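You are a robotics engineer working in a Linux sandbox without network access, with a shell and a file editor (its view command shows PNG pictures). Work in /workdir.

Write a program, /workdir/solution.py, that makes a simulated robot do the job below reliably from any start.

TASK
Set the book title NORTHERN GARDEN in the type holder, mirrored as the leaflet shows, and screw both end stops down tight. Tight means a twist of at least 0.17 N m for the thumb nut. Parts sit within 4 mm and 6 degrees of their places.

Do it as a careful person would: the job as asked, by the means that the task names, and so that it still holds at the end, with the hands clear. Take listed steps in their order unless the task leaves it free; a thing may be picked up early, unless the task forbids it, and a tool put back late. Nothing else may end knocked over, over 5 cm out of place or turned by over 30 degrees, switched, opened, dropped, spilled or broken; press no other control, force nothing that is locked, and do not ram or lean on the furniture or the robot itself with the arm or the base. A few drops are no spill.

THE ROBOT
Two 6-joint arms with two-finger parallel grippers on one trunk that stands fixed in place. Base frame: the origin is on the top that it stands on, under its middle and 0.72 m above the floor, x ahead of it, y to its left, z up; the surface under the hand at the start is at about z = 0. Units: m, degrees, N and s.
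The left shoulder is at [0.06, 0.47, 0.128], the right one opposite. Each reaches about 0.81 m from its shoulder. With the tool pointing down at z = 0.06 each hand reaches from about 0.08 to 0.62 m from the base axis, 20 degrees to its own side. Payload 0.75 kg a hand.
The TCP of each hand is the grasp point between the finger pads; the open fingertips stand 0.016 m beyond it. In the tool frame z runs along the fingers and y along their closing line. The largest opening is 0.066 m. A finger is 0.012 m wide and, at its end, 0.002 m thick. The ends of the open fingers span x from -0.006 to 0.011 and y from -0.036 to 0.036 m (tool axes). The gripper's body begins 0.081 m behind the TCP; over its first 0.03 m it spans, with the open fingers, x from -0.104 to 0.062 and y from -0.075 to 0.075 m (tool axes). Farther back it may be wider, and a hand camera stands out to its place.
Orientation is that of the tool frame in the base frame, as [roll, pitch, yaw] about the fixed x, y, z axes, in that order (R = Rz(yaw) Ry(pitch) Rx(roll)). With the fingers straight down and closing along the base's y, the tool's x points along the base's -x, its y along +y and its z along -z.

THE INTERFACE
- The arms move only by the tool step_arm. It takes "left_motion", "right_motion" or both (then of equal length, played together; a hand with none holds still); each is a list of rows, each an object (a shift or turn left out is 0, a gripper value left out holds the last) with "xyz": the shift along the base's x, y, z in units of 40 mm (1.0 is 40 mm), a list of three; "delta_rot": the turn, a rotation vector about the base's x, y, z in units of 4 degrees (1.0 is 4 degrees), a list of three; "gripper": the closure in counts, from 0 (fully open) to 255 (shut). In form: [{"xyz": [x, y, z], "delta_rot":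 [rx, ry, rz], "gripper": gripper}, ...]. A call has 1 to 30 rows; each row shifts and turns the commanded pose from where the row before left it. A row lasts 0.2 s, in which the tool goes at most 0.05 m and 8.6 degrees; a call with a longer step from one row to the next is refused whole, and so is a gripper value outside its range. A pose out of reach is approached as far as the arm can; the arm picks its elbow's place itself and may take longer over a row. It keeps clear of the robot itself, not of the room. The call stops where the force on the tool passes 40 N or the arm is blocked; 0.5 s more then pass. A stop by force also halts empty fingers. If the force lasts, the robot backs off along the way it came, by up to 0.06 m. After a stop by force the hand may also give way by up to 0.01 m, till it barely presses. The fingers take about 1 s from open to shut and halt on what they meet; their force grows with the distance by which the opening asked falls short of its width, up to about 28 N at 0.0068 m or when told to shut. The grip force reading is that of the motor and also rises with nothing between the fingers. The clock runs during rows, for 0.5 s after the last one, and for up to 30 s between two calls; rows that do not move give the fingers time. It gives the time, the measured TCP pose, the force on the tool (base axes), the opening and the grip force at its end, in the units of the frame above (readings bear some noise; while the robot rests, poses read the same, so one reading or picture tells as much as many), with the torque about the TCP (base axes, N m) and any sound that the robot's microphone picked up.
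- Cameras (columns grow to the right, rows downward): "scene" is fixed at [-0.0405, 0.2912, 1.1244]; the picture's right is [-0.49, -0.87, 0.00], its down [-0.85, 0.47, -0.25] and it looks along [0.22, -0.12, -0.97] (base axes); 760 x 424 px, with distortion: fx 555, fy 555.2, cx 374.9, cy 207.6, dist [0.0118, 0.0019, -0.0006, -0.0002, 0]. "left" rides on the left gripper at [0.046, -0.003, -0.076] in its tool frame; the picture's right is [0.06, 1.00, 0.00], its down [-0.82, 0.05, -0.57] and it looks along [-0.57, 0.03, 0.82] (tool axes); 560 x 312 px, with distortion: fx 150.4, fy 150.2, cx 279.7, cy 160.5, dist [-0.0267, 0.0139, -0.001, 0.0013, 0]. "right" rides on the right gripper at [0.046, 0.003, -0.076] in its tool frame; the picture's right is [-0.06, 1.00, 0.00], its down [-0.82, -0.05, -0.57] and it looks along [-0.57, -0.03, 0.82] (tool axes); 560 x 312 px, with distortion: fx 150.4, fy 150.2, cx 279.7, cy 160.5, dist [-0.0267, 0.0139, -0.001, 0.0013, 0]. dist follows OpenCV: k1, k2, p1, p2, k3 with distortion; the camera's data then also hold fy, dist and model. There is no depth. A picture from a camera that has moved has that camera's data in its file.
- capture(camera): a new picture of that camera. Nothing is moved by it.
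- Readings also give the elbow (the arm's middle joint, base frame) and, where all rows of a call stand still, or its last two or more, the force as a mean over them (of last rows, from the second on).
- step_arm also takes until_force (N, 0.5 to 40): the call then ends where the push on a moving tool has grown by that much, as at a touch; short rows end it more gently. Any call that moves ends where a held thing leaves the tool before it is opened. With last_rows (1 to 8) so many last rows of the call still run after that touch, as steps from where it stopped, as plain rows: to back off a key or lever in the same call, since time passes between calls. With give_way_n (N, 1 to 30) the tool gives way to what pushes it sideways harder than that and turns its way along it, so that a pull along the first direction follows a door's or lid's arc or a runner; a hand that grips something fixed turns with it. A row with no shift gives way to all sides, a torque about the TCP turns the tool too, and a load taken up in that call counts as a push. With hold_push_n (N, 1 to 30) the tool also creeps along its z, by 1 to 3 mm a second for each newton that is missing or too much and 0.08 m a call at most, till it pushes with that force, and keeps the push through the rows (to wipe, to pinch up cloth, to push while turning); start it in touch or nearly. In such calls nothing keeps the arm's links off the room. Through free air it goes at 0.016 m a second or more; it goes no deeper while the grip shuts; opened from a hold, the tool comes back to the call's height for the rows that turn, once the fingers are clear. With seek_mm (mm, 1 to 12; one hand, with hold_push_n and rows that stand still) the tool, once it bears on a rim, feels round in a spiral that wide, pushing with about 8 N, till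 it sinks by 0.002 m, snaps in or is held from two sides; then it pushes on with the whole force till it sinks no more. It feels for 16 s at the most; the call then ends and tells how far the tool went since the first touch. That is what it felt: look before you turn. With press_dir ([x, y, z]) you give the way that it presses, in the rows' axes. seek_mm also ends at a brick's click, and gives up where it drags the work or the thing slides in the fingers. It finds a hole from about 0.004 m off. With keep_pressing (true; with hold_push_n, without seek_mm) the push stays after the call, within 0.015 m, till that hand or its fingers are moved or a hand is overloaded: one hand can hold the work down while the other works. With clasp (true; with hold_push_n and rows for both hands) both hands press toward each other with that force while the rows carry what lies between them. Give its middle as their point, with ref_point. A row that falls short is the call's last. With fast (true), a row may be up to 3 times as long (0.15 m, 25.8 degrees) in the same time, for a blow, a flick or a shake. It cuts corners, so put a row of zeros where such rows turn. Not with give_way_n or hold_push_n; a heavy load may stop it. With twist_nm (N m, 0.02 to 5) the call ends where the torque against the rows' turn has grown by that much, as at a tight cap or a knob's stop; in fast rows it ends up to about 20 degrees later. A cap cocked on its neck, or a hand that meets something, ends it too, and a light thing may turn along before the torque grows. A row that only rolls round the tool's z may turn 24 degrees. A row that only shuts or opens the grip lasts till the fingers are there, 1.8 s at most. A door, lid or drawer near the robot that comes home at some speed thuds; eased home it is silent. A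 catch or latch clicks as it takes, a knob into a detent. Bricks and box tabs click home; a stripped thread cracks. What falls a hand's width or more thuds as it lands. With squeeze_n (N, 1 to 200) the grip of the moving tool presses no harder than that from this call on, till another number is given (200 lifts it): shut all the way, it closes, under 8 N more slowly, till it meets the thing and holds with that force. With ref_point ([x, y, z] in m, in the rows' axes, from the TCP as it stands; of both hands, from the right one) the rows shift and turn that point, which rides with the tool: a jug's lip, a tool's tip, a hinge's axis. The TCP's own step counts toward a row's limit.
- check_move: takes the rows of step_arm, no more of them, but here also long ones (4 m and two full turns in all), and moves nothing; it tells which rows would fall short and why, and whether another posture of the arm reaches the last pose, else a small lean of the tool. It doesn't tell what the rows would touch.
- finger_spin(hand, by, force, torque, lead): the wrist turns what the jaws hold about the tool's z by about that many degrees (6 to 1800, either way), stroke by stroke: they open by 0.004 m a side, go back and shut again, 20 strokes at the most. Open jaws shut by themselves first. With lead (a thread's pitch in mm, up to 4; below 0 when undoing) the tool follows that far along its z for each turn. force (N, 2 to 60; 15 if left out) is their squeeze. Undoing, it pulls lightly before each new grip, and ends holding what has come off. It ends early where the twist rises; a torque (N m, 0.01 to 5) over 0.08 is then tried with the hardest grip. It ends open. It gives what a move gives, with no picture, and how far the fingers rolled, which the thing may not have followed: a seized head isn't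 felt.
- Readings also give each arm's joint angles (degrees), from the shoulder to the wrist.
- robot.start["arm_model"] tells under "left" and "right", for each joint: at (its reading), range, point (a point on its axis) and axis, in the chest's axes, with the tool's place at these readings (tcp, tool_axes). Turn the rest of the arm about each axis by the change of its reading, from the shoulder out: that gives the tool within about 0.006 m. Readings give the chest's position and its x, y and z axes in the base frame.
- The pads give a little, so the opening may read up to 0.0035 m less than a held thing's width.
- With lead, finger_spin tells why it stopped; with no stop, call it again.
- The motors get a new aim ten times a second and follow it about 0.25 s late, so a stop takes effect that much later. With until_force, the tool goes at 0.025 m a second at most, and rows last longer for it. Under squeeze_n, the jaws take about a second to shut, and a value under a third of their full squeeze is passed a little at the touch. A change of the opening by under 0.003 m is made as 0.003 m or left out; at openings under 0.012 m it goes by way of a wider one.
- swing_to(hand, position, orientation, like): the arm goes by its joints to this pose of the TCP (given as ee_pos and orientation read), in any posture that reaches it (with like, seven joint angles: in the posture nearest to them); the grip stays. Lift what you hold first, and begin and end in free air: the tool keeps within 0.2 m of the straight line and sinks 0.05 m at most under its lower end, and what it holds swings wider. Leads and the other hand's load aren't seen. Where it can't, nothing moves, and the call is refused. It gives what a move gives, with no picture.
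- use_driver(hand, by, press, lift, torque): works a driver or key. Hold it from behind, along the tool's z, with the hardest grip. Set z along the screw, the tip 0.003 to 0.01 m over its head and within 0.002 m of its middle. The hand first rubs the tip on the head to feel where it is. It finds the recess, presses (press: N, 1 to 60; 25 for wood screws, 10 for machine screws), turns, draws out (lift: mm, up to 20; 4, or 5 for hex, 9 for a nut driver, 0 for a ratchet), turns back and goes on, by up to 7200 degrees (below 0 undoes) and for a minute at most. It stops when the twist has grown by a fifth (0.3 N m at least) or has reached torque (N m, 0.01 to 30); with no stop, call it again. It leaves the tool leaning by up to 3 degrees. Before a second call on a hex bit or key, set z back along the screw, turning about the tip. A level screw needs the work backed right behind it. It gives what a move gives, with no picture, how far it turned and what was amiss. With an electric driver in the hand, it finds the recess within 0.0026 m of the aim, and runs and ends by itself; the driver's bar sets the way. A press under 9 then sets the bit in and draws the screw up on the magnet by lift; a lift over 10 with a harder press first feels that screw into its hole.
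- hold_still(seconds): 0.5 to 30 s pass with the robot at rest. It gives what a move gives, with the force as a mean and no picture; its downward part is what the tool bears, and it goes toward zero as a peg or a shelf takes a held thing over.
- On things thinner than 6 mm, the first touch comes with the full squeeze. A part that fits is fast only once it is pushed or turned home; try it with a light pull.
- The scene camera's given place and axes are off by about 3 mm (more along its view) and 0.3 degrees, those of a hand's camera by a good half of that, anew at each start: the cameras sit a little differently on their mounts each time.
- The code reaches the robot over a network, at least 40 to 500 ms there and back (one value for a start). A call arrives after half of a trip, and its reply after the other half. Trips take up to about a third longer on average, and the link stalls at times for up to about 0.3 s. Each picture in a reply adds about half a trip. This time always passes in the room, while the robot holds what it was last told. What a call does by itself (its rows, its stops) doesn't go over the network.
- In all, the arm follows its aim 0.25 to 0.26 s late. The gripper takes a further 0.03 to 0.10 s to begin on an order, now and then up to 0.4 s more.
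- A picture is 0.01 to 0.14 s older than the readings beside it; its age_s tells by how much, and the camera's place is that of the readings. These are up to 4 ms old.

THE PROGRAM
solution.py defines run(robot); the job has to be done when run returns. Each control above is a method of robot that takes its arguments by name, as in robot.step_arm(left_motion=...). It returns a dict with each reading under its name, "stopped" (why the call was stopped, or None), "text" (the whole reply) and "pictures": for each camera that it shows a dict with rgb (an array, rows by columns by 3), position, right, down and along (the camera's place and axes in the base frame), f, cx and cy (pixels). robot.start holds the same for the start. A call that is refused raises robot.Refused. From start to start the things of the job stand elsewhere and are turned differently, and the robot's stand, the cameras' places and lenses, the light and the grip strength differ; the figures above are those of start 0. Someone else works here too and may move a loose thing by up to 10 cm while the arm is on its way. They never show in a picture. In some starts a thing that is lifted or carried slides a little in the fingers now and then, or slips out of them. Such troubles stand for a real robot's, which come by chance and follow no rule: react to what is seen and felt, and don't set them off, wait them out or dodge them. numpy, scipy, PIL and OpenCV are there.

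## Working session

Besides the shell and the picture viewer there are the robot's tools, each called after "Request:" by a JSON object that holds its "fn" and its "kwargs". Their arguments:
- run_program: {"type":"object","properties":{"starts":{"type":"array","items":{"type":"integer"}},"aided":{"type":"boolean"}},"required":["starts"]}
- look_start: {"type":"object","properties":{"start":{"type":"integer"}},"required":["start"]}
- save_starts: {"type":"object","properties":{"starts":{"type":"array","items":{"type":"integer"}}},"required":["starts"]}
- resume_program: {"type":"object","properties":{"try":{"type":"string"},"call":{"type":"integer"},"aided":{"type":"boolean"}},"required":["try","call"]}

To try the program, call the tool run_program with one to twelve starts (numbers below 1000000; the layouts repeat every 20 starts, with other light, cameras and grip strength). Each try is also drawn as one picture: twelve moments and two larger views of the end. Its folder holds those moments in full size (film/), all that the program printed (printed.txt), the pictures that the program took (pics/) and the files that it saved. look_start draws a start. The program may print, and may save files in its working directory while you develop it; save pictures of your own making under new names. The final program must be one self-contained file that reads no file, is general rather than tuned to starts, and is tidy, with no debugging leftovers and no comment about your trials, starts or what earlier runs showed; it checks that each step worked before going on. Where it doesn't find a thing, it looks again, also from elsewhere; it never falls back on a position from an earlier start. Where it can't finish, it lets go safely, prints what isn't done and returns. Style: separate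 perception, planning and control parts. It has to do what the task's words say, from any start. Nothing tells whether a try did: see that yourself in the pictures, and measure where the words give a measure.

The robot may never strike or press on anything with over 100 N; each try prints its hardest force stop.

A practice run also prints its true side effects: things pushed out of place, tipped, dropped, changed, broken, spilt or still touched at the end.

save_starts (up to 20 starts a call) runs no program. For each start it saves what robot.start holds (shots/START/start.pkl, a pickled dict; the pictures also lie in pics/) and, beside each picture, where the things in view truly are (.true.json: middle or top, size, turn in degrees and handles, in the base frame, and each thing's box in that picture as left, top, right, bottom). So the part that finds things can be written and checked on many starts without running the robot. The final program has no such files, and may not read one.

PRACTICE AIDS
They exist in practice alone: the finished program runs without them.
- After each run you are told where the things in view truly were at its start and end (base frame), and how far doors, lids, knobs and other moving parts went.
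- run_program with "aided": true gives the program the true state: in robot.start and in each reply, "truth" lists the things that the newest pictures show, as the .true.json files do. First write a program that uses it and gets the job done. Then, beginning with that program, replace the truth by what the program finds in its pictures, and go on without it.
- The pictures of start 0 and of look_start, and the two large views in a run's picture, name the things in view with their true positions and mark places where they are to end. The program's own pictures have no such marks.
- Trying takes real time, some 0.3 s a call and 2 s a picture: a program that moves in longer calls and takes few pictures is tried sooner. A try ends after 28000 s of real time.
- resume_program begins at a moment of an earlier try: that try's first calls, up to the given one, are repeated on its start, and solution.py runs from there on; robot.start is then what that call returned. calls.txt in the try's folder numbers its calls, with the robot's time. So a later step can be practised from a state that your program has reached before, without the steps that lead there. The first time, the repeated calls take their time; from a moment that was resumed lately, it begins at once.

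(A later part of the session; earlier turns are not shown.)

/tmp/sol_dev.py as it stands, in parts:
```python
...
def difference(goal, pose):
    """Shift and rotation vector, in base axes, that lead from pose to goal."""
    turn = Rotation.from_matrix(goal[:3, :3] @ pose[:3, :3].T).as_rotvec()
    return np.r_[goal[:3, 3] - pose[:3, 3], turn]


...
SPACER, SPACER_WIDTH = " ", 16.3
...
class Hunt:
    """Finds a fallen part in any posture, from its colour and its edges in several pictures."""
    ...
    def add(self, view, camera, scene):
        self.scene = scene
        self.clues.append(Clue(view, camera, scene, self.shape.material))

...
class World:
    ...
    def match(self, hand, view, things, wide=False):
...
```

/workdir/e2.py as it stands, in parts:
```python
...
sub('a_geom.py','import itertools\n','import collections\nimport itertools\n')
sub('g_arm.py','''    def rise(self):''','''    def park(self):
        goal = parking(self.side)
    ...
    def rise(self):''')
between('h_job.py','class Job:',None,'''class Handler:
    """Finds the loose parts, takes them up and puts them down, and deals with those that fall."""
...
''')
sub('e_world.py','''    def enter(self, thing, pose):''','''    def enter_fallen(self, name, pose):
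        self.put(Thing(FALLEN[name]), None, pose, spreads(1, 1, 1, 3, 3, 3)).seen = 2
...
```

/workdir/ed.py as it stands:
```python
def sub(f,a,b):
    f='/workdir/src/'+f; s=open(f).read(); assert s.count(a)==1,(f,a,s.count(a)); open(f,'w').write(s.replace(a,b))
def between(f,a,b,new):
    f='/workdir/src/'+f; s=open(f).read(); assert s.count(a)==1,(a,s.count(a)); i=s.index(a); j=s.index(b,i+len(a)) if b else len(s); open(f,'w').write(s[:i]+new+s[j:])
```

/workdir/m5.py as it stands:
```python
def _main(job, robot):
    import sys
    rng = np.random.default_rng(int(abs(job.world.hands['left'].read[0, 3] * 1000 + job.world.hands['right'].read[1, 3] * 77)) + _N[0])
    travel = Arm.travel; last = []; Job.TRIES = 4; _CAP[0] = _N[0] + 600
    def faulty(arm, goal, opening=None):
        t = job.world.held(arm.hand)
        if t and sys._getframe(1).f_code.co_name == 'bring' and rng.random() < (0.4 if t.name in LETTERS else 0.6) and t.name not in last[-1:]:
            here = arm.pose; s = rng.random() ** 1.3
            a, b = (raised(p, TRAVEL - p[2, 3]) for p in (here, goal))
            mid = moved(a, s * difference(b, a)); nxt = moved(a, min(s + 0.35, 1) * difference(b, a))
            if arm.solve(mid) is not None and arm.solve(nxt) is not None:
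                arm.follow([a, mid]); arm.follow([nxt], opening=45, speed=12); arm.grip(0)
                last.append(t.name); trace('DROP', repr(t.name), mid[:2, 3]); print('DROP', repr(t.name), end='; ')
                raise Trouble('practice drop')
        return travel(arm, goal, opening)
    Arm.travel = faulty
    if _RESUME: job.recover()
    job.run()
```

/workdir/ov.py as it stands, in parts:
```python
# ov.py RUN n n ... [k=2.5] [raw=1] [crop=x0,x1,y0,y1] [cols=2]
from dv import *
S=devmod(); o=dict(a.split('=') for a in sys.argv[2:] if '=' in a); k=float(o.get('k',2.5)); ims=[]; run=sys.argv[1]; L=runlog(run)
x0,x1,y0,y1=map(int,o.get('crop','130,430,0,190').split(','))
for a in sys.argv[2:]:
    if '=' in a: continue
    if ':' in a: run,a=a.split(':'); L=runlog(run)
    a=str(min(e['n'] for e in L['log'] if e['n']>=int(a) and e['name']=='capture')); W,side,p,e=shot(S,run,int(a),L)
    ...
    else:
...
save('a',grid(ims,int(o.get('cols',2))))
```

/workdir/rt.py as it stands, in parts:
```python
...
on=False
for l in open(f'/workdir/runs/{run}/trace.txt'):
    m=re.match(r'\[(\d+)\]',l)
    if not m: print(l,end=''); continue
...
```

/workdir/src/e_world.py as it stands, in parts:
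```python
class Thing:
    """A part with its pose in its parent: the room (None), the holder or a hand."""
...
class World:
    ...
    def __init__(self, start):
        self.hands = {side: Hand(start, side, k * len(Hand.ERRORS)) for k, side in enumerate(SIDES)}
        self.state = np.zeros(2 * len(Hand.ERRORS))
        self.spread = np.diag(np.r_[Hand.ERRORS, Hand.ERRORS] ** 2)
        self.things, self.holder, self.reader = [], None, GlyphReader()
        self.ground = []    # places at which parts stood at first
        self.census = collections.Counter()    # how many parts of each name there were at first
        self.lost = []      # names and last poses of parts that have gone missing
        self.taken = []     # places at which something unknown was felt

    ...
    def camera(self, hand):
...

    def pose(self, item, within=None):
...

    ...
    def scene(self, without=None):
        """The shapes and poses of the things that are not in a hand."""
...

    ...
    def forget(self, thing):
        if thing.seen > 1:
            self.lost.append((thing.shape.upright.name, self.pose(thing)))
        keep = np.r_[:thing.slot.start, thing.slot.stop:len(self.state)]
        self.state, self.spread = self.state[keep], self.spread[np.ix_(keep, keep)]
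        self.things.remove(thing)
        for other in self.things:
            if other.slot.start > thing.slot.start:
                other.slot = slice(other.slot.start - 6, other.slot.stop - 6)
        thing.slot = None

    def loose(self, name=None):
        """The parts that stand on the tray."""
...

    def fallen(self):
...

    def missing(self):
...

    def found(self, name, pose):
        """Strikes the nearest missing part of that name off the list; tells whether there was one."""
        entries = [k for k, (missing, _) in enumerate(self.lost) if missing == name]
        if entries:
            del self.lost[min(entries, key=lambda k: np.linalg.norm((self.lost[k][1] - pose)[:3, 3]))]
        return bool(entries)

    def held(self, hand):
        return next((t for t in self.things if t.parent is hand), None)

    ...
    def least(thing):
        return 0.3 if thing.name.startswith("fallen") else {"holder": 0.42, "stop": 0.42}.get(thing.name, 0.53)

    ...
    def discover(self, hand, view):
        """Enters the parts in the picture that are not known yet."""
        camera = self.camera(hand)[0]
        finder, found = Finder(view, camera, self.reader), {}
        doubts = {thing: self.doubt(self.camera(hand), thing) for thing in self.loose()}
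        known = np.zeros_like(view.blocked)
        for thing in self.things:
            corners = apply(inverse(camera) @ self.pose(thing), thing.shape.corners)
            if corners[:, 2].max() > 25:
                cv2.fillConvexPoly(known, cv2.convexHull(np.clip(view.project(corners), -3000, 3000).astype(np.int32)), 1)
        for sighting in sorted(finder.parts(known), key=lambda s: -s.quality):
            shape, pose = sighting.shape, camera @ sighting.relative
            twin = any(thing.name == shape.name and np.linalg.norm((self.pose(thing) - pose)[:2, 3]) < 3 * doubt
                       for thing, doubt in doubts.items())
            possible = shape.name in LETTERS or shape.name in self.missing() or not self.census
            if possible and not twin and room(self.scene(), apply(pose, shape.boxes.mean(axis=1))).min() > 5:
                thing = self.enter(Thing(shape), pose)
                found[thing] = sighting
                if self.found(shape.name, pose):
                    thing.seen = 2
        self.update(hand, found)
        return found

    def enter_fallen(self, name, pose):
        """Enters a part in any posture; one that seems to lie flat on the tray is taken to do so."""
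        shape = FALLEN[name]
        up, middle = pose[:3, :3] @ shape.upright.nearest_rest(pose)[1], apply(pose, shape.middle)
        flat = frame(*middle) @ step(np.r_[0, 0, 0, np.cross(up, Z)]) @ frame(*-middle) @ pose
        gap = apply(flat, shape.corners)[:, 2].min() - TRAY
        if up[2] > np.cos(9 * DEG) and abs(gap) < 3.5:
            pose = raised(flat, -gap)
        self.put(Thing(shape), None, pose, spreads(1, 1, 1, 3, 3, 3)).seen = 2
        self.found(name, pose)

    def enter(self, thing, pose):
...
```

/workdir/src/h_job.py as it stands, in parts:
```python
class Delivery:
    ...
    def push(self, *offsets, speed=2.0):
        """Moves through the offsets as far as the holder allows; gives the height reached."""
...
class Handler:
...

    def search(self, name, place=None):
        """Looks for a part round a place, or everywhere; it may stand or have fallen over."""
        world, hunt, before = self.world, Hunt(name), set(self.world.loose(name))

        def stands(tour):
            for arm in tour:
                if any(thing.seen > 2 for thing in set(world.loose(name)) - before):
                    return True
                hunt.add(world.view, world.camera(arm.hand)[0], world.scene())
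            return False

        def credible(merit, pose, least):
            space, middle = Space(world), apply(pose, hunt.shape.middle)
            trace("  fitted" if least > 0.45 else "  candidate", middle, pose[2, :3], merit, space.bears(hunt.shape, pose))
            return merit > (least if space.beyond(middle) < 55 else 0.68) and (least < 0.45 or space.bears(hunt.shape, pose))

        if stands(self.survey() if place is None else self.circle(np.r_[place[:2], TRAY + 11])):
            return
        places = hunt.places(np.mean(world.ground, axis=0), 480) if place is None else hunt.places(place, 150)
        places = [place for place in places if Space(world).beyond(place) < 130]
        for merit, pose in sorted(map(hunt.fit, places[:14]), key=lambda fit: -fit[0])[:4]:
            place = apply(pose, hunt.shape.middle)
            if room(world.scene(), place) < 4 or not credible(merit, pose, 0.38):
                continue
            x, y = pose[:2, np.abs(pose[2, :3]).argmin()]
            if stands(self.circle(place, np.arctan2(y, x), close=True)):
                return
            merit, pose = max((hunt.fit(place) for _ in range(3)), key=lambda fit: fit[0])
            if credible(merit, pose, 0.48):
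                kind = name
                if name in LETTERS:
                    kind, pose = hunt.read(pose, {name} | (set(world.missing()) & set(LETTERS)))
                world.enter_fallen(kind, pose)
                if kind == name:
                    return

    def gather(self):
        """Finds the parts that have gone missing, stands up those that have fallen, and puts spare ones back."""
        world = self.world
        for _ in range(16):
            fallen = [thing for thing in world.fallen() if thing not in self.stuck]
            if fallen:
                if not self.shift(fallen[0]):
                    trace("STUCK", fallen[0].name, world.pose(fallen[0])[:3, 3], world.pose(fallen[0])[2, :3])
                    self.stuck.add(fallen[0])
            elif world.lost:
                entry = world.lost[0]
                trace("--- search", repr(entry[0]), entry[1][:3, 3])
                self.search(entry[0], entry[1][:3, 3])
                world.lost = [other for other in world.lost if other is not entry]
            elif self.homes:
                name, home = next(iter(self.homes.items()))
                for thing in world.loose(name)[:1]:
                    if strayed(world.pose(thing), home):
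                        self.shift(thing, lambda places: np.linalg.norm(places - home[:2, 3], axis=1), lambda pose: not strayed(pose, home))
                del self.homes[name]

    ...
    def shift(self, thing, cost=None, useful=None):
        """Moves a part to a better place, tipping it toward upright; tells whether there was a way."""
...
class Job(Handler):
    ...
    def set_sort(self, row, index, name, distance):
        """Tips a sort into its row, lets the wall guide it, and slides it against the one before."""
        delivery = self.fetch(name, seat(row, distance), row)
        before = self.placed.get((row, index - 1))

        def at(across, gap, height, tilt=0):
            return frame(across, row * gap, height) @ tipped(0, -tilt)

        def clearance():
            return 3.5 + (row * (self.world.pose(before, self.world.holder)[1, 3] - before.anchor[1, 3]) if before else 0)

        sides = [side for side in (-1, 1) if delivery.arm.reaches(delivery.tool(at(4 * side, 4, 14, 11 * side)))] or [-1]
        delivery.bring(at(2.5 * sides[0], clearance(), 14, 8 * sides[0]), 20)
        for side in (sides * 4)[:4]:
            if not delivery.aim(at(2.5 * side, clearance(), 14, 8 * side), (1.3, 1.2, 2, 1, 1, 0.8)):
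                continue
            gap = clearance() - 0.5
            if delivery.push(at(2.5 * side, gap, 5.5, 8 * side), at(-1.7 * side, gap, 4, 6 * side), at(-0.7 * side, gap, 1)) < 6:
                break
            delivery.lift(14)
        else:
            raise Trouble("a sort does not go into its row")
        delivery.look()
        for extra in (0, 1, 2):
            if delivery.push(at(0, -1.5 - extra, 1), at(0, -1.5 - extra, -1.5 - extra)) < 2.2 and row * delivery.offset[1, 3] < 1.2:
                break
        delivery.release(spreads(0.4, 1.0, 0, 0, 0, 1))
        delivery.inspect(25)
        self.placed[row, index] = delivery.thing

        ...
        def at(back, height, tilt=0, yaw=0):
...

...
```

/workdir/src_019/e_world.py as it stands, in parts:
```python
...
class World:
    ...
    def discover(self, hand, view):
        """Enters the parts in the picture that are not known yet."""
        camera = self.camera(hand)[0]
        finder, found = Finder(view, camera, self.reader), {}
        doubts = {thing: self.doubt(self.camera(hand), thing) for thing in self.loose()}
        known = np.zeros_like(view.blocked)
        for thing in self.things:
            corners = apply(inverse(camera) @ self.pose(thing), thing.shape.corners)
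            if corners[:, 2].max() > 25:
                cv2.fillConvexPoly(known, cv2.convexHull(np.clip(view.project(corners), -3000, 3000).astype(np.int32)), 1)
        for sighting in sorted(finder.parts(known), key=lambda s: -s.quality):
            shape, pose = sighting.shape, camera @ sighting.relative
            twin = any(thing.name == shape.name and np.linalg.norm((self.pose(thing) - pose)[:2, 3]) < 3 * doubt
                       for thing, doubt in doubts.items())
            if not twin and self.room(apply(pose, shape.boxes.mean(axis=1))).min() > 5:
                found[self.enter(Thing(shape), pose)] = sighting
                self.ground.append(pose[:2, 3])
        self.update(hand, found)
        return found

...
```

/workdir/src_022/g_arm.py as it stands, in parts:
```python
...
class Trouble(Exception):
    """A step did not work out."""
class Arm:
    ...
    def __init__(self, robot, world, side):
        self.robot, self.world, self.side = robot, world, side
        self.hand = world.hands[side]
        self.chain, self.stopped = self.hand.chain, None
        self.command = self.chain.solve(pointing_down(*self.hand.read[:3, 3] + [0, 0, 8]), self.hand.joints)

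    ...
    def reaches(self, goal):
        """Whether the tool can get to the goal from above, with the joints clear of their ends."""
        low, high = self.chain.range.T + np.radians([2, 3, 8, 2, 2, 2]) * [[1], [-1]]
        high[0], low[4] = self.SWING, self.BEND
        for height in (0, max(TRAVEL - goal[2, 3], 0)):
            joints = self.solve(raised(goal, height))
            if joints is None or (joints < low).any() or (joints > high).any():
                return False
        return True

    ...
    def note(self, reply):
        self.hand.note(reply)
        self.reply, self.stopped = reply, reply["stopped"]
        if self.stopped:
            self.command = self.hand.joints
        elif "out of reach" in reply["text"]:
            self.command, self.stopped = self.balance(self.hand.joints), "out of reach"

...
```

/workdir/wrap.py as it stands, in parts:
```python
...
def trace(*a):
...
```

View /workdir/v/a.png

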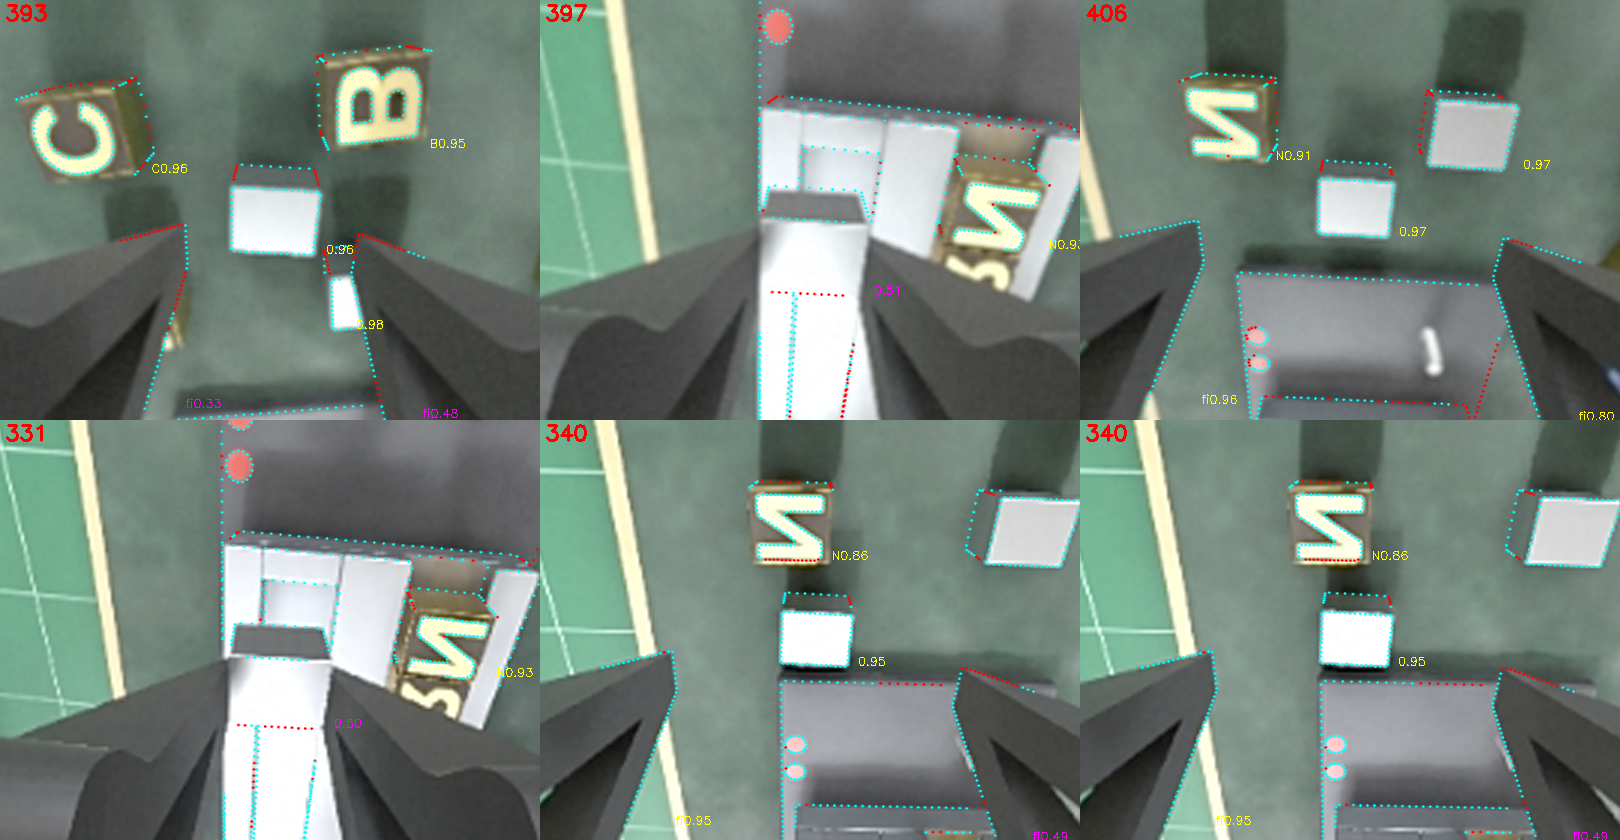

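```bash
cd /workdir; PYTHONPATH=. python - <<'E'
from ed import *
sub('e_world.py','''{"holder": 0.42, "stop": 0.42}''','''{"holder": 0.42, "stop": 0.42, SPACER: 0.38}''')
between('e_world.py','    def found(self, name, pose):','    def held(self, hand):','')
sub('e_world.py','''        if thing.seen > 1:
            self.lost.append((thing.shape.upright.name, self.pose(thing)))
''','''        self.lost.append((thing.shape.upright.name, self.pose(thing)[:3, 3]))
''')
sub('e_world.py','''                thing = self.enter(Thing(shape), pose)
                found[thing] = sighting
                if self.found(shape.name, pose):
                    thing.seen = 2
''','''                found[self.enter(Thing(shape), pose)] = sighting
''')
sub('e_world.py','''        self.found(name, pose)
''','')
sub('e_world.py',"# names and last poses of parts that have gone missing","# names and last places of parts that have gone missing")
between('h_job.py','    def search(self, name, place=None):','        def credible','''    def search(self, name, place=None):
        """Looks for a part round a place, or everywhere; it may stand or have fallen over. Tells whether it is found."""
        world, hunt, before = self.world, Hunt(name), set(self.world.loose(name))

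        def stands(tour):
            for arm in tour:
                if any(thing.seen > 1 for thing in set(world.loose(name)) - before):
                    return True
                hunt.add(world.view, world.camera(arm.hand)[0], world.scene())
            return bool(set(world.loose(name)) - before)

''')
sub('h_job.py','''TRAY + 11])):
            return
''','''TRAY + 11])):
            return True
''')
sub('h_job.py','''close=True)):
                return
''','''close=True)):
                return True
''')
sub('h_job.py','''                if kind == name:
                    return
''','''                if kind == name:
                    return True
        return False
''')
between('h_job.py','''            fallen = [thing for thing in world.fallen()''','''            elif self.homes:''','''            fallen = [thing for thing in world.fallen() if thing not in self.stuck]
            world.lost = [entry for entry in world.lost if entry[0] in world.missing()]
            if fallen:
                if not self.shift(fallen[0]):
                    trace("STUCK", fallen[0].name, world.pose(fallen[0])[:3, 3], world.pose(fallen[0])[2, :3])
                    self.stuck.add(fallen[0])
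            elif world.lost:
                entry = world.lost[-1]
                trace("--- search", repr(entry[0]), entry[1])
                if not self.search(*entry):
                    self.search(entry[0])
                world.lost = [other for other in world.lost if other is not entry]
''')
sub('h_job.py','''            if delivery.push(at(2.5 * side, gap, 5.5, 8 * side), at(-1.7 * side, gap, 4, 6 * side), at(-0.7 * side, gap, 1)) < 6:
                break
''','''            way = at(2.5 * side, gap, 5.5 - deeper, 8 * side), at(-1.7 * side, gap, 4 - deeper, 6 * side), at(-0.7 * side, gap, 1)
            if delivery.push(*way) < 6 or delivery.push(at(-0.3 * side, gap, 2.5)) < 6:
                break
''')
sub('h_job.py',"        for side in (sides * 4)[:4]:","        for side, deeper in zip(sides * 4, (0, 1, 2, 3)):")
sub('g_arm.py','''        self.chain, self.stopped = self.hand.chain, None
''','''        self.chain, self.stopped, self.refused = self.hand.chain, None, []
''')
sub('g_arm.py','''        high[0], low[4] = self.SWING, self.BEND
''','''        high[0], low[4] = self.SWING, self.BEND
        if np.linalg.norm(goal[:2, 3] - self.chain.shoulder[:2]) < 110 or any(
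                np.linalg.norm(difference(goal, pose) / [30, 30, 90, 0.3, 0.3, 0.5]) < 1 for pose in self.refused):
            return False
''')
sub('g_arm.py','''        if self.stopped:
            raise Trouble("the arm was stopped on its way: " + self.stopped)
''','''        if self.stopped == "out of reach":
            self.refused.append(goal)
        if self.stopped:
            raise Trouble("the arm was stopped on its way")
''')
E
sed -i 's/        if o\[2\] == .Job.: x.stuck/        if o[2] == "Arm": x.refused = []\n&/' wrap.py
sed -e 's/(0.4 if t.name in LETTERS else 0.6) and t.name not in last\[-1:\]/(0.0 if t.name in LETTERS or t.name == SPACER else 0.75) and last.count((t.name, len(job.placed))) < 1/; s/last.append(t.name)/last.append((t.name, len(job.placed)))/; s/_N\[0\] + 600/_N[0] + 1000/; s/TRIES = 4/TRIES = 5/' m5.py > m6.py; cat m6.py | head -12; python mk.py main=m6.py
```

```text
def _main(job, robot):
    import sys
    rng = np.random.default_rng(int(abs(job.world.hands['left'].read[0, 3] * 1000 + job.world.hands['right'].read[1, 3] * 77)) + _N[0])
    travel = Arm.travel; last = []; Job.TRIES = 5; _CAP[0] = _N[0] + 1000
    def faulty(arm, goal, opening=None):
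        t = job.world.held(arm.hand)
        if t and sys._getframe(1).f_code.co_name == 'bring' and rng.random() < (0.0 if t.name in LETTERS or t.name == SPACER else 0.75) and last.count((t.name, len(job.placed))) < 1:
            here = arm.pose; s = rng.random() ** 1.3
            a, b = (raised(p, TRAVEL - p[2, 3]) for p in (here, goal))
            mid = moved(a, s * difference(b, a)); nxt = moved(a, min(s + 0.35, 1) * difference(b, a))
            if arm.solve(mid) is not None and arm.solve(nxt) is not None:
```

Request:
{"fn": "run_program", "kwargs": {"starts": [20,21,22,23,24,25,26,28], "aided": true}}

```text
start 20: the program ran to its end; ended at 2072 s after 827 calls; force stops 0; side effects: none; picture: runs/024_start20/film.png
truly, at the start (base frame, m): type holder middle [0.22, 0.015, 0.024], turned -90.0 degrees; brass letter middle [0.175, 0.2, 0.02], turned -90.0 degrees; brass letter middle [0.175, -0.22, 0.02], turned -90.0 degrees; brass letter middle [0.175, 0.35, 0.02], turned -90.0 degrees; brass letter middle [0.175, -0.17, 0.02], turned -90.0 degrees; brass letter middle [0.175, -0.32, 0.02], turned -90.0 degrees; brass letter middle [0.305, 0.25, 0.02], turned -90.0 degrees; brass letter middle [0.24, 0.3, 0.02], turned -90.0 degrees; brass letter middle [0.24, 0.35, 0.02], turned -90.0 degrees; blank spacer middle [0.24, 0.2, 0.018], turned -90.0 degrees; brass letter middle [0.175, -0.27, 0.02], turned -90.0 degrees; brass letter middle [0.305, 0.2, 0.02], turned -90.0 degrees; brass letter middle [0.305, -0.22, 0.02], turned -90.0 degrees; brass letter middle [0.24, -0.17, 0.02], turned -90.0 degrees; brass letter middle [0.24, -0.27, 0.02], turned -90.0 degrees; brass letter middle [0.24, -0.32, 0.02], turned -90.0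 degrees
truly, at the end (base frame, m): type holder middle [0.218, 0.014, 0.024], turned -90.0 degrees; brass letter middle [0.197, 0.058, 0.043], turned -90.0 degrees; brass letter middle [0.238, -0.027, 0.043], turned -90.0 degrees; brass letter middle [0.238, -0.01, 0.043], turned -90.0 degrees; brass letter middle [0.238, 0.007, 0.043], turned -90.0 degrees; brass letter middle [0.238, 0.023, 0.043], turned -90.0 degrees; brass letter middle [0.197, 0.042, 0.043], turned -90.0 degrees; brass letter middle [0.238, 0.055, 0.043], turned -90.0 degrees; brass letter middle [0.239, 0.073, 0.043], turned 90.0 degrees; blank spacer middle [0.197, -0.045, 0.041], turned -90.0 degrees; brass letter middle [0.197, -0.028, 0.043], turned -90.0 degrees; brass letter middle [0.197, -0.009, 0.043], turned -90.0 degrees; brass letter middle [0.197, 0.008, 0.043], turned -90.0 degrees; brass letter middle [0.197, 0.025, 0.043], turned -90.0 degrees; brass letter middle [0.238, 0.039, 0.043], turned -90.0 degrees; brass letter middle [0.238, -0.046, 0.043], turned -90.0 degrees
TROUBLE sort 8 of the far row the arm was stopped on its way; TROUBLE sort 8 of the far row another part is in the fingers' way; DROP 'stop'; ; DROP 'stop'; ; DROP 'nut'; ; The title is set and both stops are tight.

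start 21: the program ran to its end; ended at 2313 s after 929 calls; force stops 0; side effects: type nut0 on the floor; picture: runs/024_start21/film.png
truly, at the start (base frame, m): type holder middle [0.22, 0.015, 0.024], turned -90.0 degrees; brass letter middle [0.175, 0.2, 0.02], turned -90.0 degrees; brass letter middle [0.175, -0.22, 0.02], turned -90.0 degrees; brass letter middle [0.175, 0.35, 0.02], turned -90.0 degrees; brass letter middle [0.175, -0.17, 0.02], turned -90.0 degrees; brass letter middle [0.175, -0.32, 0.02], turned -90.0 degrees; brass letter middle [0.305, 0.25, 0.02], turned -90.0 degrees; brass letter middle [0.24, 0.3, 0.02], turned -90.0 degrees; brass letter middle [0.24, 0.35, 0.02], turned -90.0 degrees; blank spacer middle [0.24, 0.2, 0.018], turned -90.0 degrees; brass letter middle [0.175, -0.27, 0.02], turned -90.0 degrees; brass letter middle [0.305, 0.2, 0.02], turned -90.0 degrees; brass letter middle [0.305, -0.22, 0.02], turned -90.0 degrees; brass letter middle [0.24, -0.17, 0.02], turned -90.0 degrees; brass letter middle [0.24, -0.27, 0.02], turned -90.0 degrees; brass letter middle [0.24, -0.32, 0.02], turned -90.0 degrees
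truly, at the end (base frame, m): type holder middle [0.217, 0.019, 0.024], turned -88.0 degrees; brass letter middle [0.195, 0.062, 0.043], turned -88.0 degrees; brass letter middle [0.238, -0.022, 0.043], turned -88.0 degrees; brass letter middle [0.238, -0.004, 0.043], turned -88.0 degrees; brass letter middle [0.237, 0.012, 0.043], turned -88.0 degrees; brass letter middle [0.237, 0.028, 0.043], turned -88.0 degrees; brass letter middle [0.195, 0.046, 0.043], turned -88.0 degrees; brass letter middle [0.236, 0.061, 0.043], turned -89.0 degrees; brass letter middle [0.235, 0.079, 0.043], turned -89.0 degrees; blank spacer middle [0.198, -0.041, 0.041], turned -89.0 degrees; brass letter middle [0.197, -0.024, 0.043], turned -89.0 degrees; brass letter middle [0.196, -0.006, 0.043], turned -88.0 degrees; brass letter middle [0.196, 0.012, 0.043], turned -88.0 degrees; brass letter middle [0.196, 0.029, 0.043], turned -88.0 degrees; brass letter middle [0.236, 0.045, 0.043], turned -89.0 degrees; brass letter middle [0.239, -0.041, 0.043], turned -88.0 degrees
DROP 'stop'; ; TROUBLE the far end stop a part is not where it was; DROP 'stop'; ; DROP 'nut'; ; TROUBLE setting on the near nut the arm was stopped on its way; TROUBLE setting on the near nut the part is not to be found, or cannot be stood up; TROUBLE setting on the near nut the part is not to be found, or cannot be stood up; TROUBLE setting on the near nut the part is not to be found, or cannot be stood up; TROUBLE setting on the near nut the part is not to be found, or cannot be stood up; Gave up: the part is not to be found, or cannot be stood up. Not done: setting on the near nut, tightening the near nut

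start 22: the program ran to its end; ended at 945 s after 468 calls; force stops 0; side effects: none; picture: runs/024_start22/film.png
truly, at the start (base frame, m): type holder middle [0.22, 0.015, 0.024], turned -90.0 degrees; brass letter middle [0.175, 0.2, 0.02], turned -90.0 degrees; brass letter middle [0.175, -0.22, 0.02], turned -90.0 degrees; brass letter middle [0.175, 0.35, 0.02], turned -90.0 degrees; brass letter middle [0.175, -0.17, 0.02], turned -90.0 degrees; brass letter middle [0.175, -0.32, 0.02], turned -90.0 degrees; brass letter middle [0.305, 0.25, 0.02], turned -90.0 degrees; brass letter middle [0.24, 0.3, 0.02], turned -90.0 degrees; brass letter middle [0.24, 0.35, 0.02], turned -90.0 degrees; blank spacer middle [0.24, 0.2, 0.018], turned -90.0 degrees; brass letter middle [0.175, -0.27, 0.02], turned -90.0 degrees; brass letter middle [0.305, 0.2, 0.02], turned -90.0 degrees; brass letter middle [0.305, -0.22, 0.02], turned -90.0 degrees; brass letter middle [0.24, -0.17, 0.02], turned -90.0 degrees; brass letter middle [0.24, -0.27, 0.02], turned -90.0 degrees; brass letter middle [0.24, -0.32, 0.02], turned -90.0 degrees
truly, at the end (base frame, m): type holder middle [0.22, 0.015, 0.024], turned -90.0 degrees; brass letter middle [0.199, 0.059, 0.043], turned -90.0 degrees; brass letter middle [0.241, -0.027, 0.043], turned -90.0 degrees; brass letter middle [0.241, -0.009, 0.043], turned -90.0 degrees; brass letter middle [0.241, 0.007, 0.043], turned -90.0 degrees; brass letter middle [0.24, 0.024, 0.043], turned -90.0 degrees; brass letter middle [0.2, 0.042, 0.043], turned -90.0 degrees; brass letter middle [0.24, 0.056, 0.043], turned -91.0 degrees; brass letter middle [0.241, 0.075, 0.043], turned -91.0 degrees; blank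 spacer middle [0.199, -0.044, 0.041], turned -90.0 degrees; brass letter middle [0.2, -0.027, 0.043], turned -90.0 degrees; brass letter middle [0.2, -0.009, 0.043], turned -90.0 degrees; brass letter middle [0.2, 0.009, 0.043], turned -90.0 degrees; brass letter middle [0.2, 0.026, 0.043], turned -90.0 degrees; brass letter middle [0.24, 0.04, 0.043], turned -90.0 degrees; brass letter middle [0.24, -0.045, 0.043], turned -90.0 degrees
TROUBLE sort 4 of the near row a part is not where it was; DROP 'stop'; ; TROUBLE the near end stop a place is out of reach; TROUBLE the near end stop a place is out of reach; TROUBLE the near end stop a place is out of reach; TROUBLE the near end stop the arm was stopped on its way; Gave up: the arm was stopped on its way. Not done: the near end stop, setting on the far nut, tightening the far nut, setting on the near nut, tightening the near nut

start 23: the program ran to its end; ended at 1693 s after 749 calls; force stops 0; side effects: none; picture: runs/024_start23/film.png
truly, at the start (base frame, m): type holder middle [0.22, 0.015, 0.024], turned -90.0 degrees; brass letter middle [0.175, 0.2, 0.02], turned -90.0 degrees; brass letter middle [0.175, -0.22, 0.02], turned -90.0 degrees; brass letter middle [0.175, 0.35, 0.02], turned -90.0 degrees; brass letter middle [0.175, -0.17, 0.02], turned -90.0 degrees; brass letter middle [0.175, -0.32, 0.02], turned -90.0 degrees; brass letter middle [0.305, 0.25, 0.02], turned -90.0 degrees; brass letter middle [0.24, 0.3, 0.02], turned -90.0 degrees; brass letter middle [0.24, 0.35, 0.02], turned -90.0 degrees; blank spacer middle [0.24, 0.2, 0.018], turned -90.0 degrees; brass letter middle [0.175, -0.27, 0.02], turned -90.0 degrees; brass letter middle [0.305, 0.2, 0.02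], turned -90.0 degrees; brass letter middle [0.305, -0.22, 0.02], turned -90.0 degrees; brass letter middle [0.24, -0.17, 0.02], turned -90.0 degrees; brass letter middle [0.24, -0.27, 0.02], turned -90.0 degrees; brass letter middle [0.24, -0.32, 0.02], turned -90.0 degrees
truly, at the end (base frame, m): type holder middle [0.216, 0.009, 0.024], turned -91.0 degrees; brass letter middle [0.197, 0.054, 0.043], turned -91.0 degrees; brass letter middle [0.236, -0.033, 0.043], turned -92.0 degrees; brass letter middle [0.236, -0.015, 0.043], turned -92.0 degrees; brass letter middle [0.236, 0.002, 0.043], turned -92.0 degrees; brass letter middle [0.237, 0.018, 0.043], turned -92.0 degrees; brass letter middle [0.196, 0.037, 0.043], turned -91.0 degrees; brass letter middle [0.238, 0.05, 0.043], turned -92.0 degrees; brass letter middle [0.238, 0.068, 0.043], turned -92.0 degrees; blank spacer middle [0.194, -0.05, 0.041], turned -91.0 degrees; brass letter middle [0.194, -0.033, 0.043], turned -91.0 degrees; brass letter middle [0.195, -0.014, 0.043], turned -91.0 degrees; brass letter middle [0.195, 0.004, 0.043], turned -91.0 degrees; brass letter middle [0.196, 0.021, 0.043], turned -91.0 degrees; brass letter middle [0.237, 0.034, 0.043], turned -92.0 degrees; brass letter middle [0.235, -0.051, 0.043], turned -92.0 degrees
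TROUBLE sort 4 of the near row a part is not where it was; DROP 'stop'; ; TROUBLE the far end stop the arm was stopped on its way; DROP 'stop'; ; DROP 'nut'; ; The title is set and both stops are tight.

start 24: the program ran to its end; ended at 1840 s after 847 calls; force stops 0; side effects: none; picture: runs/024_start24/film.png
truly, at the start (base frame, m): type holder middle [0.22, 0.015, 0.024], turned -90.0 degrees; brass letter middle [0.175, 0.2, 0.02], turned -90.0 degrees; brass letter middle [0.175, -0.22, 0.02], turned -90.0 degrees; brass letter middle [0.175, 0.35, 0.02], turned -90.0 degrees; brass letter middle [0.175, -0.17, 0.02], turned -90.0 degrees; brass letter middle [0.175, -0.32, 0.02], turned -90.0 degrees; brass letter middle [0.305, 0.25, 0.02], turned -90.0 degrees; brass letter middle [0.24, 0.3, 0.02], turned -90.0 degrees; brass letter middle [0.24, 0.35, 0.02], turned -90.0 degrees; blank spacer middle [0.24, 0.2, 0.018], turned -90.0 degrees; brass letter middle [0.175, -0.27, 0.02], turned -90.0 degrees; brass letter middle [0.305, 0.2, 0.02], turned -90.0 degrees; brass letter middle [0.305, -0.22, 0.02], turned -90.0 degrees; brass letter middle [0.24, -0.17, 0.02], turned -90.0 degrees; brass letter middle [0.24, -0.27, 0.02], turned -90.0 degrees; brass letter middle [0.24, -0.32, 0.02], turned -90.0 degrees
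truly, at the end (base frame, m): type holder middle [0.219, 0.013, 0.024], turned -91.0 degrees; brass letter middle [0.2, 0.057, 0.043], turned -91.0 degrees; brass letter middle [0.239, -0.029, 0.043], turned -91.0 degrees; brass letter middle [0.24, -0.011, 0.043], turned -91.0 degrees; brass letter middle [0.24, 0.005, 0.043], turned -91.0 degrees; brass letter middle [0.24, 0.021, 0.043], turned -91.0 degrees; brass letter middle [0.199, 0.04, 0.043], turned -91.0 degrees; brass letter middle [0.24, 0.054, 0.043], turned -91.0 degrees; brass letter middle [0.24, 0.072, 0.043], turned -91.0 degrees; blank spacer middle [0.198, -0.047, 0.041], turned -91.0 degrees; brass letter middle [0.198, -0.029, 0.043], turned -91.0 degrees; brass letter middle [0.198, -0.011, 0.043], turned -91.0 degrees; brass letter middle [0.198, 0.007, 0.043], turned -91.0 degrees; brass letter middle [0.199, 0.024, 0.043], turned -91.0 degrees; brass letter middle [0.24, 0.038, 0.043], turned -91.0 degrees; brass letter middle [0.239, -0.048, 0.043], turned -91.0 degrees
TROUBLE sort 4 of the far row the arm was stopped on its way; DROP 'stop'; ; DROP 'stop'; ; DROP 'nut'; ; The title is set and both stops are tight.

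start 25: the program ran to its end; ended at 1980 s after 972 calls; force stops 0; side effects: none; picture: runs/024_start25/film.png
truly, at the start (base frame, m): type holder middle [0.22, 0.015, 0.024], turned -90.0 degrees; brass letter middle [0.175, 0.2, 0.02], turned -90.0 degrees; brass letter middle [0.175, -0.22, 0.02], turned -90.0 degrees; brass letter middle [0.175, 0.35, 0.02], turned -90.0 degrees; brass letter middle [0.175, -0.17, 0.02], turned -90.0 degrees; brass letter middle [0.175, -0.32, 0.02], turned -90.0 degrees; brass letter middle [0.305, 0.25, 0.02], turned -90.0 degrees; brass letter middle [0.24, 0.3, 0.02], turned -90.0 degrees; brass letter middle [0.24, 0.35, 0.02], turned -90.0 degrees; blank spacer middle [0.24, 0.2, 0.018], turned -90.0 degrees; brass letter middle [0.175, -0.27, 0.02], turned -90.0 degrees; brass letter middle [0.305, 0.2, 0.02], turned -90.0 degrees; brass letter middle [0.305, -0.22, 0.02], turned -90.0 degrees; brass letter middle [0.24, -0.17, 0.02], turned -90.0 degrees; brass letter middle [0.24, -0.27, 0.02], turned -90.0 degrees; brass letter middle [0.24, -0.32, 0.02], turned -90.0 degrees
truly, at the end (base frame, m): type holder middle [0.217, -0.001, 0.024], turned -94.0 degrees; brass letter middle [0.2, 0.045, 0.043], turned -94.0 degrees; brass letter middle [0.236, -0.043, 0.043], turned -93.0 degrees; brass letter middle [0.237, -0.025, 0.043], turned -93.0 degrees; brass letter middle [0.238, -0.008, 0.043], turned -93.0 degrees; brass letter middle [0.239, 0.008, 0.043], turned -93.0 degrees; brass letter middle [0.199, 0.028, 0.043], turned -94.0 degrees; brass letter middle [0.241, 0.04, 0.043], turned -93.0 degrees; brass letter middle [0.241, 0.058, 0.043], turned -94.0 degrees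; blank spacer middle [0.194, -0.059, 0.041], turned -94.0 degrees; brass letter middle [0.195, -0.042, 0.043], turned -94.0 degrees; brass letter middle [0.196, -0.023, 0.043], turned -94.0 degrees; brass letter middle [0.197, -0.005, 0.043], turned -94.0 degrees; brass letter middle [0.198, 0.012, 0.043], turned -94.0 degrees; brass letter middle [0.239, 0.024, 0.043], turned -93.0 degrees; brass letter middle [0.234, -0.061, 0.043], turned -93.0 degrees
DROP 'stop'; ; DROP 'nut'; ; DROP 'nut'; ; The title is set and both stops are tight.

start 26: the program ran to its end; ended at 837 s after 414 calls; force stops 2, the hardest at 48 N; side effects: type stop1 is still touched; picture: runs/024_start26/film.png
truly, at the start (base frame, m): type holder middle [0.22, 0.015, 0.024], turned -90.0 degrees; brass letter middle [0.175, 0.2, 0.02], turned -90.0 degrees; brass letter middle [0.175, -0.22, 0.02], turned -90.0 degrees; brass letter middle [0.175, 0.35, 0.02], turned -90.0 degrees; brass letter middle [0.175, -0.17, 0.02], turned -90.0 degrees; brass letter middle [0.175, -0.32, 0.02], turned -90.0 degrees; brass letter middle [0.305, 0.25, 0.02], turned -90.0 degrees; brass letter middle [0.24, 0.3, 0.02], turned -90.0 degrees; brass letter middle [0.24, 0.35, 0.02], turned -90.0 degrees; blank spacer middle [0.24, 0.2, 0.018], turned -90.0 degrees; brass letter middle [0.175, -0.27, 0.02], turned -90.0 degrees; brass letter middle [0.305, 0.2, 0.02], turned -90.0 degrees; brass letter middle [0.305, -0.22, 0.02], turned -90.0 degrees; brass letter middle [0.24, -0.17, 0.02], turned -90.0 degrees; brass letter middle [0.24, -0.27, 0.02], turned -90.0 degrees; brass letter middle [0.24, -0.32, 0.02], turned -90.0 degrees
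truly, at the end (base frame, m): type holder middle [0.22, 0.015, 0.024], turned -90.0 degrees; brass letter middle [0.199, 0.059, 0.043], turned -90.0 degrees; brass letter middle [0.24, -0.027, 0.043], turned -90.0 degrees; brass letter middle [0.241, -0.009, 0.043], turned -90.0 degrees; brass letter middle [0.24, 0.007, 0.043], turned -90.0 degrees; brass letter middle [0.24, 0.024, 0.043], turned -90.0 degrees; brass letter middle [0.2, 0.043, 0.043], turned -90.0 degrees; brass letter middle [0.241, 0.057, 0.043], turned -90.0 degrees; brass letter middle [0.241, 0.075, 0.043], turned -90.0 degrees; blank spacer middle [0.199, -0.044, 0.041], turned -90.0 degrees; brass letter middle [0.199, -0.027, 0.043], turned -90.0 degrees; brass letter middle [0.2, -0.009, 0.043], turned -90.0 degrees; brass letter middle [0.199, 0.009, 0.043], turned -90.0 degrees; brass letter middle [0.199, 0.026, 0.043], turned -90.0 degrees; brass letter middle [0.24, 0.04, 0.043], turned -90.0 degrees; brass letter middle [0.24, -0.045, 0.043], turned -90.0 degrees
DROP 'stop'; ; DROP 'stop'; ; TROUBLE the near end stop a part is not where it was; TROUBLE the near end stop a part has shifted in the fingers; TROUBLE the near end stop something lies where a part was to be put; TROUBLE the near end stop something lies where a part was to be put; While clearing the hands: something lies where a part was to be put
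Gave up: something lies where a part was to be put. Not done: the near end stop, setting on the far nut, tightening the far nut, setting on the near nut, tightening the near nut

start 28: the program ran to its end; ended at 1961 s after 955 calls; force stops 0; side effects: none; picture: runs/024_start28/film.png
truly, at the start (base frame, m): type holder middle [0.22, 0.015, 0.024], turned -90.0 degrees; brass letter middle [0.175, 0.2, 0.02], turned -90.0 degrees; brass letter middle [0.175, -0.22, 0.02], turned -90.0 degrees; brass letter middle [0.175, 0.35, 0.02], turned -90.0 degrees; brass letter middle [0.175, -0.17, 0.02], turned -90.0 degrees; brass letter middle [0.175, -0.32, 0.02], turned -90.0 degrees; brass letter middle [0.305, 0.25, 0.02], turned -90.0 degrees; brass letter middle [0.24, 0.3, 0.02], turned -90.0 degrees; brass letter middle [0.24, 0.35, 0.02], turned -90.0 degrees; blank spacer middle [0.24, 0.2, 0.018], turned -90.0 degrees; brass letter middle [0.175, -0.27, 0.02], turned -90.0 degrees; brass letter middle [0.305, 0.2, 0.02], turned -90.0 degrees; brass letter middle [0.305, -0.22, 0.02], turned -90.0 degrees; brass letter middle [0.24, -0.17, 0.02], turned -90.0 degrees; brass letter middle [0.24, -0.27, 0.02], turned -90.0 degrees; brass letter middle [0.24, -0.32, 0.02], turned -90.0 degrees
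truly, at the end (base frame, m): type holder middle [0.227, -0.004, 0.024], turned -94.0 degrees; brass letter middle [0.209, 0.041, 0.043], turned -94.0 degrees; brass letter middle [0.244, -0.046, 0.043], turned -94.0 degrees; brass letter middle [0.246, -0.029, 0.043], turned -94.0 degrees; brass letter middle [0.246, -0.012, 0.043], turned -94.0 degrees; brass letter middle [0.248, 0.004, 0.043], turned -94.0 degrees; brass letter middle [0.208, 0.025, 0.043], turned -94.0 degrees; brass letter middle [0.25, 0.036, 0.043], turned -94.0 degrees; brass letter middle [0.251, 0.054, 0.043], turned -94.0 degrees; blank spacer middle [0.202, -0.062, 0.041], turned -94.0 degrees; brass letter middle [0.204, -0.045, 0.043], turned -94.0 degrees; brass letter middle [0.205, -0.027, 0.043], turned -94.0 degrees; brass letter middle [0.206, -0.009, 0.043], turned -94.0 degrees; brass letter middle [0.207, 0.008, 0.043], turned -94.0 degrees; brass letter middle [0.249, 0.02, 0.043], turned -94.0 degrees; brass letter middle [0.243, -0.065, 0.043], turned -94.0 degrees
DROP 'stop'; ; DROP 'stop'; ; TROUBLE the near end stop a part is not where it was; TROUBLE the near end stop a part is not where it was; DROP 'nut'; ; TROUBLE setting on the far nut a nut has come off its stud; TROUBLE setting on the far nut the arm was stopped on its way; TROUBLE setting on the far nut the arm was stopped on its way; TROUBLE setting on the far nut the arm was stopped on its way; Gave up: the arm was stopped on its way. Not done: setting on the far nut, tightening the far nut, setting on the near nut, tightening the near nut
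```

```bash
cd /workdir; sed -i 's/if .DROP. in l or/if "DROP" in l or/' rt.py; cat > st.py <<'E'
# st.py RUN from to : compact trace
import sys,re
run=sys.argv[1]; lo=int(sys.argv[2]); hi=int(sys.argv[3]); skip=sys.argv[4] if len(sys.argv)>4 else r'checkpoint|faces|practice'
for l in open(f'/workdir/runs/{run}/trace.txt'):
    m=re.match(r'\[(\d+)\]',l)
    if not m or lo<=int(m[1])<=hi and not re.search(skip,l): print(re.sub(r'\[ ','[',re.sub(r' +',' ',l.rstrip()))[:150])
E
python st.py 024_start22 395 470;  python st.py 024_start26 355 420
```

```text
[423] --- stop left [341. 70.8]
[425] see 0.78
[426] grasp [-0.2 0.6 -0.7 0.1 0.3 0.2] [0.7 0.2 1.3]
[427] width 19.20 20.40
[427] TROUBLE the near end stop a place is out of reach
[432] put [-0.2 -0.4 0.1 -0.2 0.1 0. ] [-2.7 4. 0.9] 19.20
[436] --- search 'stop' [323.7 92.7 11.9]
[440] --- stop left [324.8 94.5]
[442] see 0.78
[443] grasp [-0.8 -0.7 -1. -0. 0. -0.1] [1.2 -2. 1.6]
[444] width 19.20 20.40
[444] TROUBLE the near end stop a place is out of reach
[449] put [0.1 -0.6 0.3 0.3 0.3 0. ] [1. -0.3 6.3] 19.20
[453] --- search 'stop' [323.6 104.3 9.7]
[457] --- stop left [323.9 104.9]
[460] see 0.90
[461] grasp [-0.1 1.2 0. -0.1 -0.2 0.2] [0.9 -1.5 2.3]
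[462] width 19.20 20.40
[462] TROUBLE the near end stop a place is out of reach
[464] TROUBLE the near end stop the arm was stopped on its way
[358] candidate [322.4 -26.3 19.8] [-0.1 -0.7 0.7] 0.49 False
[366] fitted [326.8 -29. 23.8] [-0.2 -0.5 -0.9] 0.66 True
[366] --- shift fallen stop right [356. -35.2 23.9] [-0.2 -0.5 -0.9] rank 2 pitch -0.00 1.20 1.20 open 20.40 36.40 to [316. -242.] 30
[368] see 0.83
[370] see 0.89
[371] grasp [0.3 0.2 -0.1 0.2 -0.1 -0.1] [0.9 2.2 2.4]
[372] width 19.20 20.40
[376] put [-0.4 0. -0.1 -0.1 -0.1 -0. ] [0.7 -0.4 13.5] 19.20
[380] --- stop right [342.2 -233.8]
[382] see 0.26
[382] TROUBLE the near end stop a part is not where it was
[385] --- stop right [340.7 -234.1]
[387] see 0.46
[389] see 0.43
[390] grasp [0.5 -0.1 -0.2 -0.1 0. -0.1] [1.4 0.9 2.9]
[391] width 19.20 20.40
[393] look ho0.79 st0.65 [-0.4 0.3 -3.9 2.4 -18.8 1.3]
[398] look ho0.88 [-0.4 0.3 -3.9 2.4 -18.8 1.3]
[398] TROUBLE the near end stop a part has shifted in the fingers
[403] put [-1.1 -0.5 8.9 -0.3 0.7 0.1] [-3.6 0.5 33.2] 19.20
[403] TROUBLE the near end stop something lies where a part was to be put
[408] put [-2.7 0. 8.4 -0.1 -0. -0.2] [1.2 0.4 6. ] 19.20
[408] TROUBLE the near end stop something lies where a part was to be put
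[413] put [-1.5 -0.6 8.4 -0.1 0.2 -0.3] [0. 0.9 6.5] 19.20
```

```bash
cd /workdir; export OMP_NUM_THREADS=1; python st.py 024_start22 345 423 | tail -22; rm -f v/a.png; python ov.py 024_start26 366 368 380 385 389 393 398 402 k=2.4 crop=140,420,0,190 cols=2
```

```text
[349] see 0.76
[351] see 0.67
[353] grasp [0.4 -0.8 0.8 0.1 0.4 0.3] [-2.8 2.7 -1.1]
[354] width 19.20 20.40
[356] look ho0.64 st0.81 [-0.4 0.8 -0.7 -0.6 0.9 -0.5]
[359] look ho0.52 st0.78 [-0.4 0.8 -0.8 -0.9 0.9 -0.8]
[361] aimed [-0.3 0.1 23.8 -3.6 0.3 0.1] [0.3 -0.8 -0.7]
[362] pushed [-0.1 -0.2 18.2 -3.9 -0. 0. ] [0.9 -0.7 2.6]
[363] look ho0.59 st0.84 [-0.3 0.8 -0.9 -0.9 0.9 -0.8]
[364] pushed [-0.2 -0.1 5.7 -1.5 -0.1 -0.1] [-2.8 1.9 0.3]
[365] look ho0.58 st0.69 [-0.2 0.8 -0.9 -0.6 1.6 -0.6]
[366] pushed [-0.2 -0.2 -0.2 -0.1 0. -0. ] [0.5 -0.7 2. ]
[369] left [-0.8 0.2 -0.4 0. -0. 0.3] [0.2 0.1 -3.1]
[369] quality 0.62 [217.5 14.6] -0.04
[369] --- stop right [324.2 39.8]
[372] see 0.65
[374] see 0.65
[375] grasp [-0.4 -0.5 1.1 0. 0.1 -0.2] [1. 1.4 2.1]
[376] width 19.20 20.40
[379] DROP 'stop' [232.5 -52.5]
[382] --- search 'stop' [197.3 -99.1 101.3]
[423] --- stop left [341. 70.8]
366 ho68  89 N92 nu95 nu!40 A80 E!44 R80 R77  88 D84 T86 O95 R66 N90 E58 G68 H72 fi!48 fi92
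368 ho80 nu98 nu96 R90 T84 O92 F87 N84 fa82 fi86 fi!19
380 ho64 nu90 P92 F84 N63 fi91 fi95 st50
385 ho64 nu91 P94 O97 F87 N!52 st!33 fi91 fi97
389 ho89 nu93 P93 F84 st42 fi95 fi85
393 ho78 nu92 A96 D90 R88 st64
398 ho87 nu91 G97
406 
```

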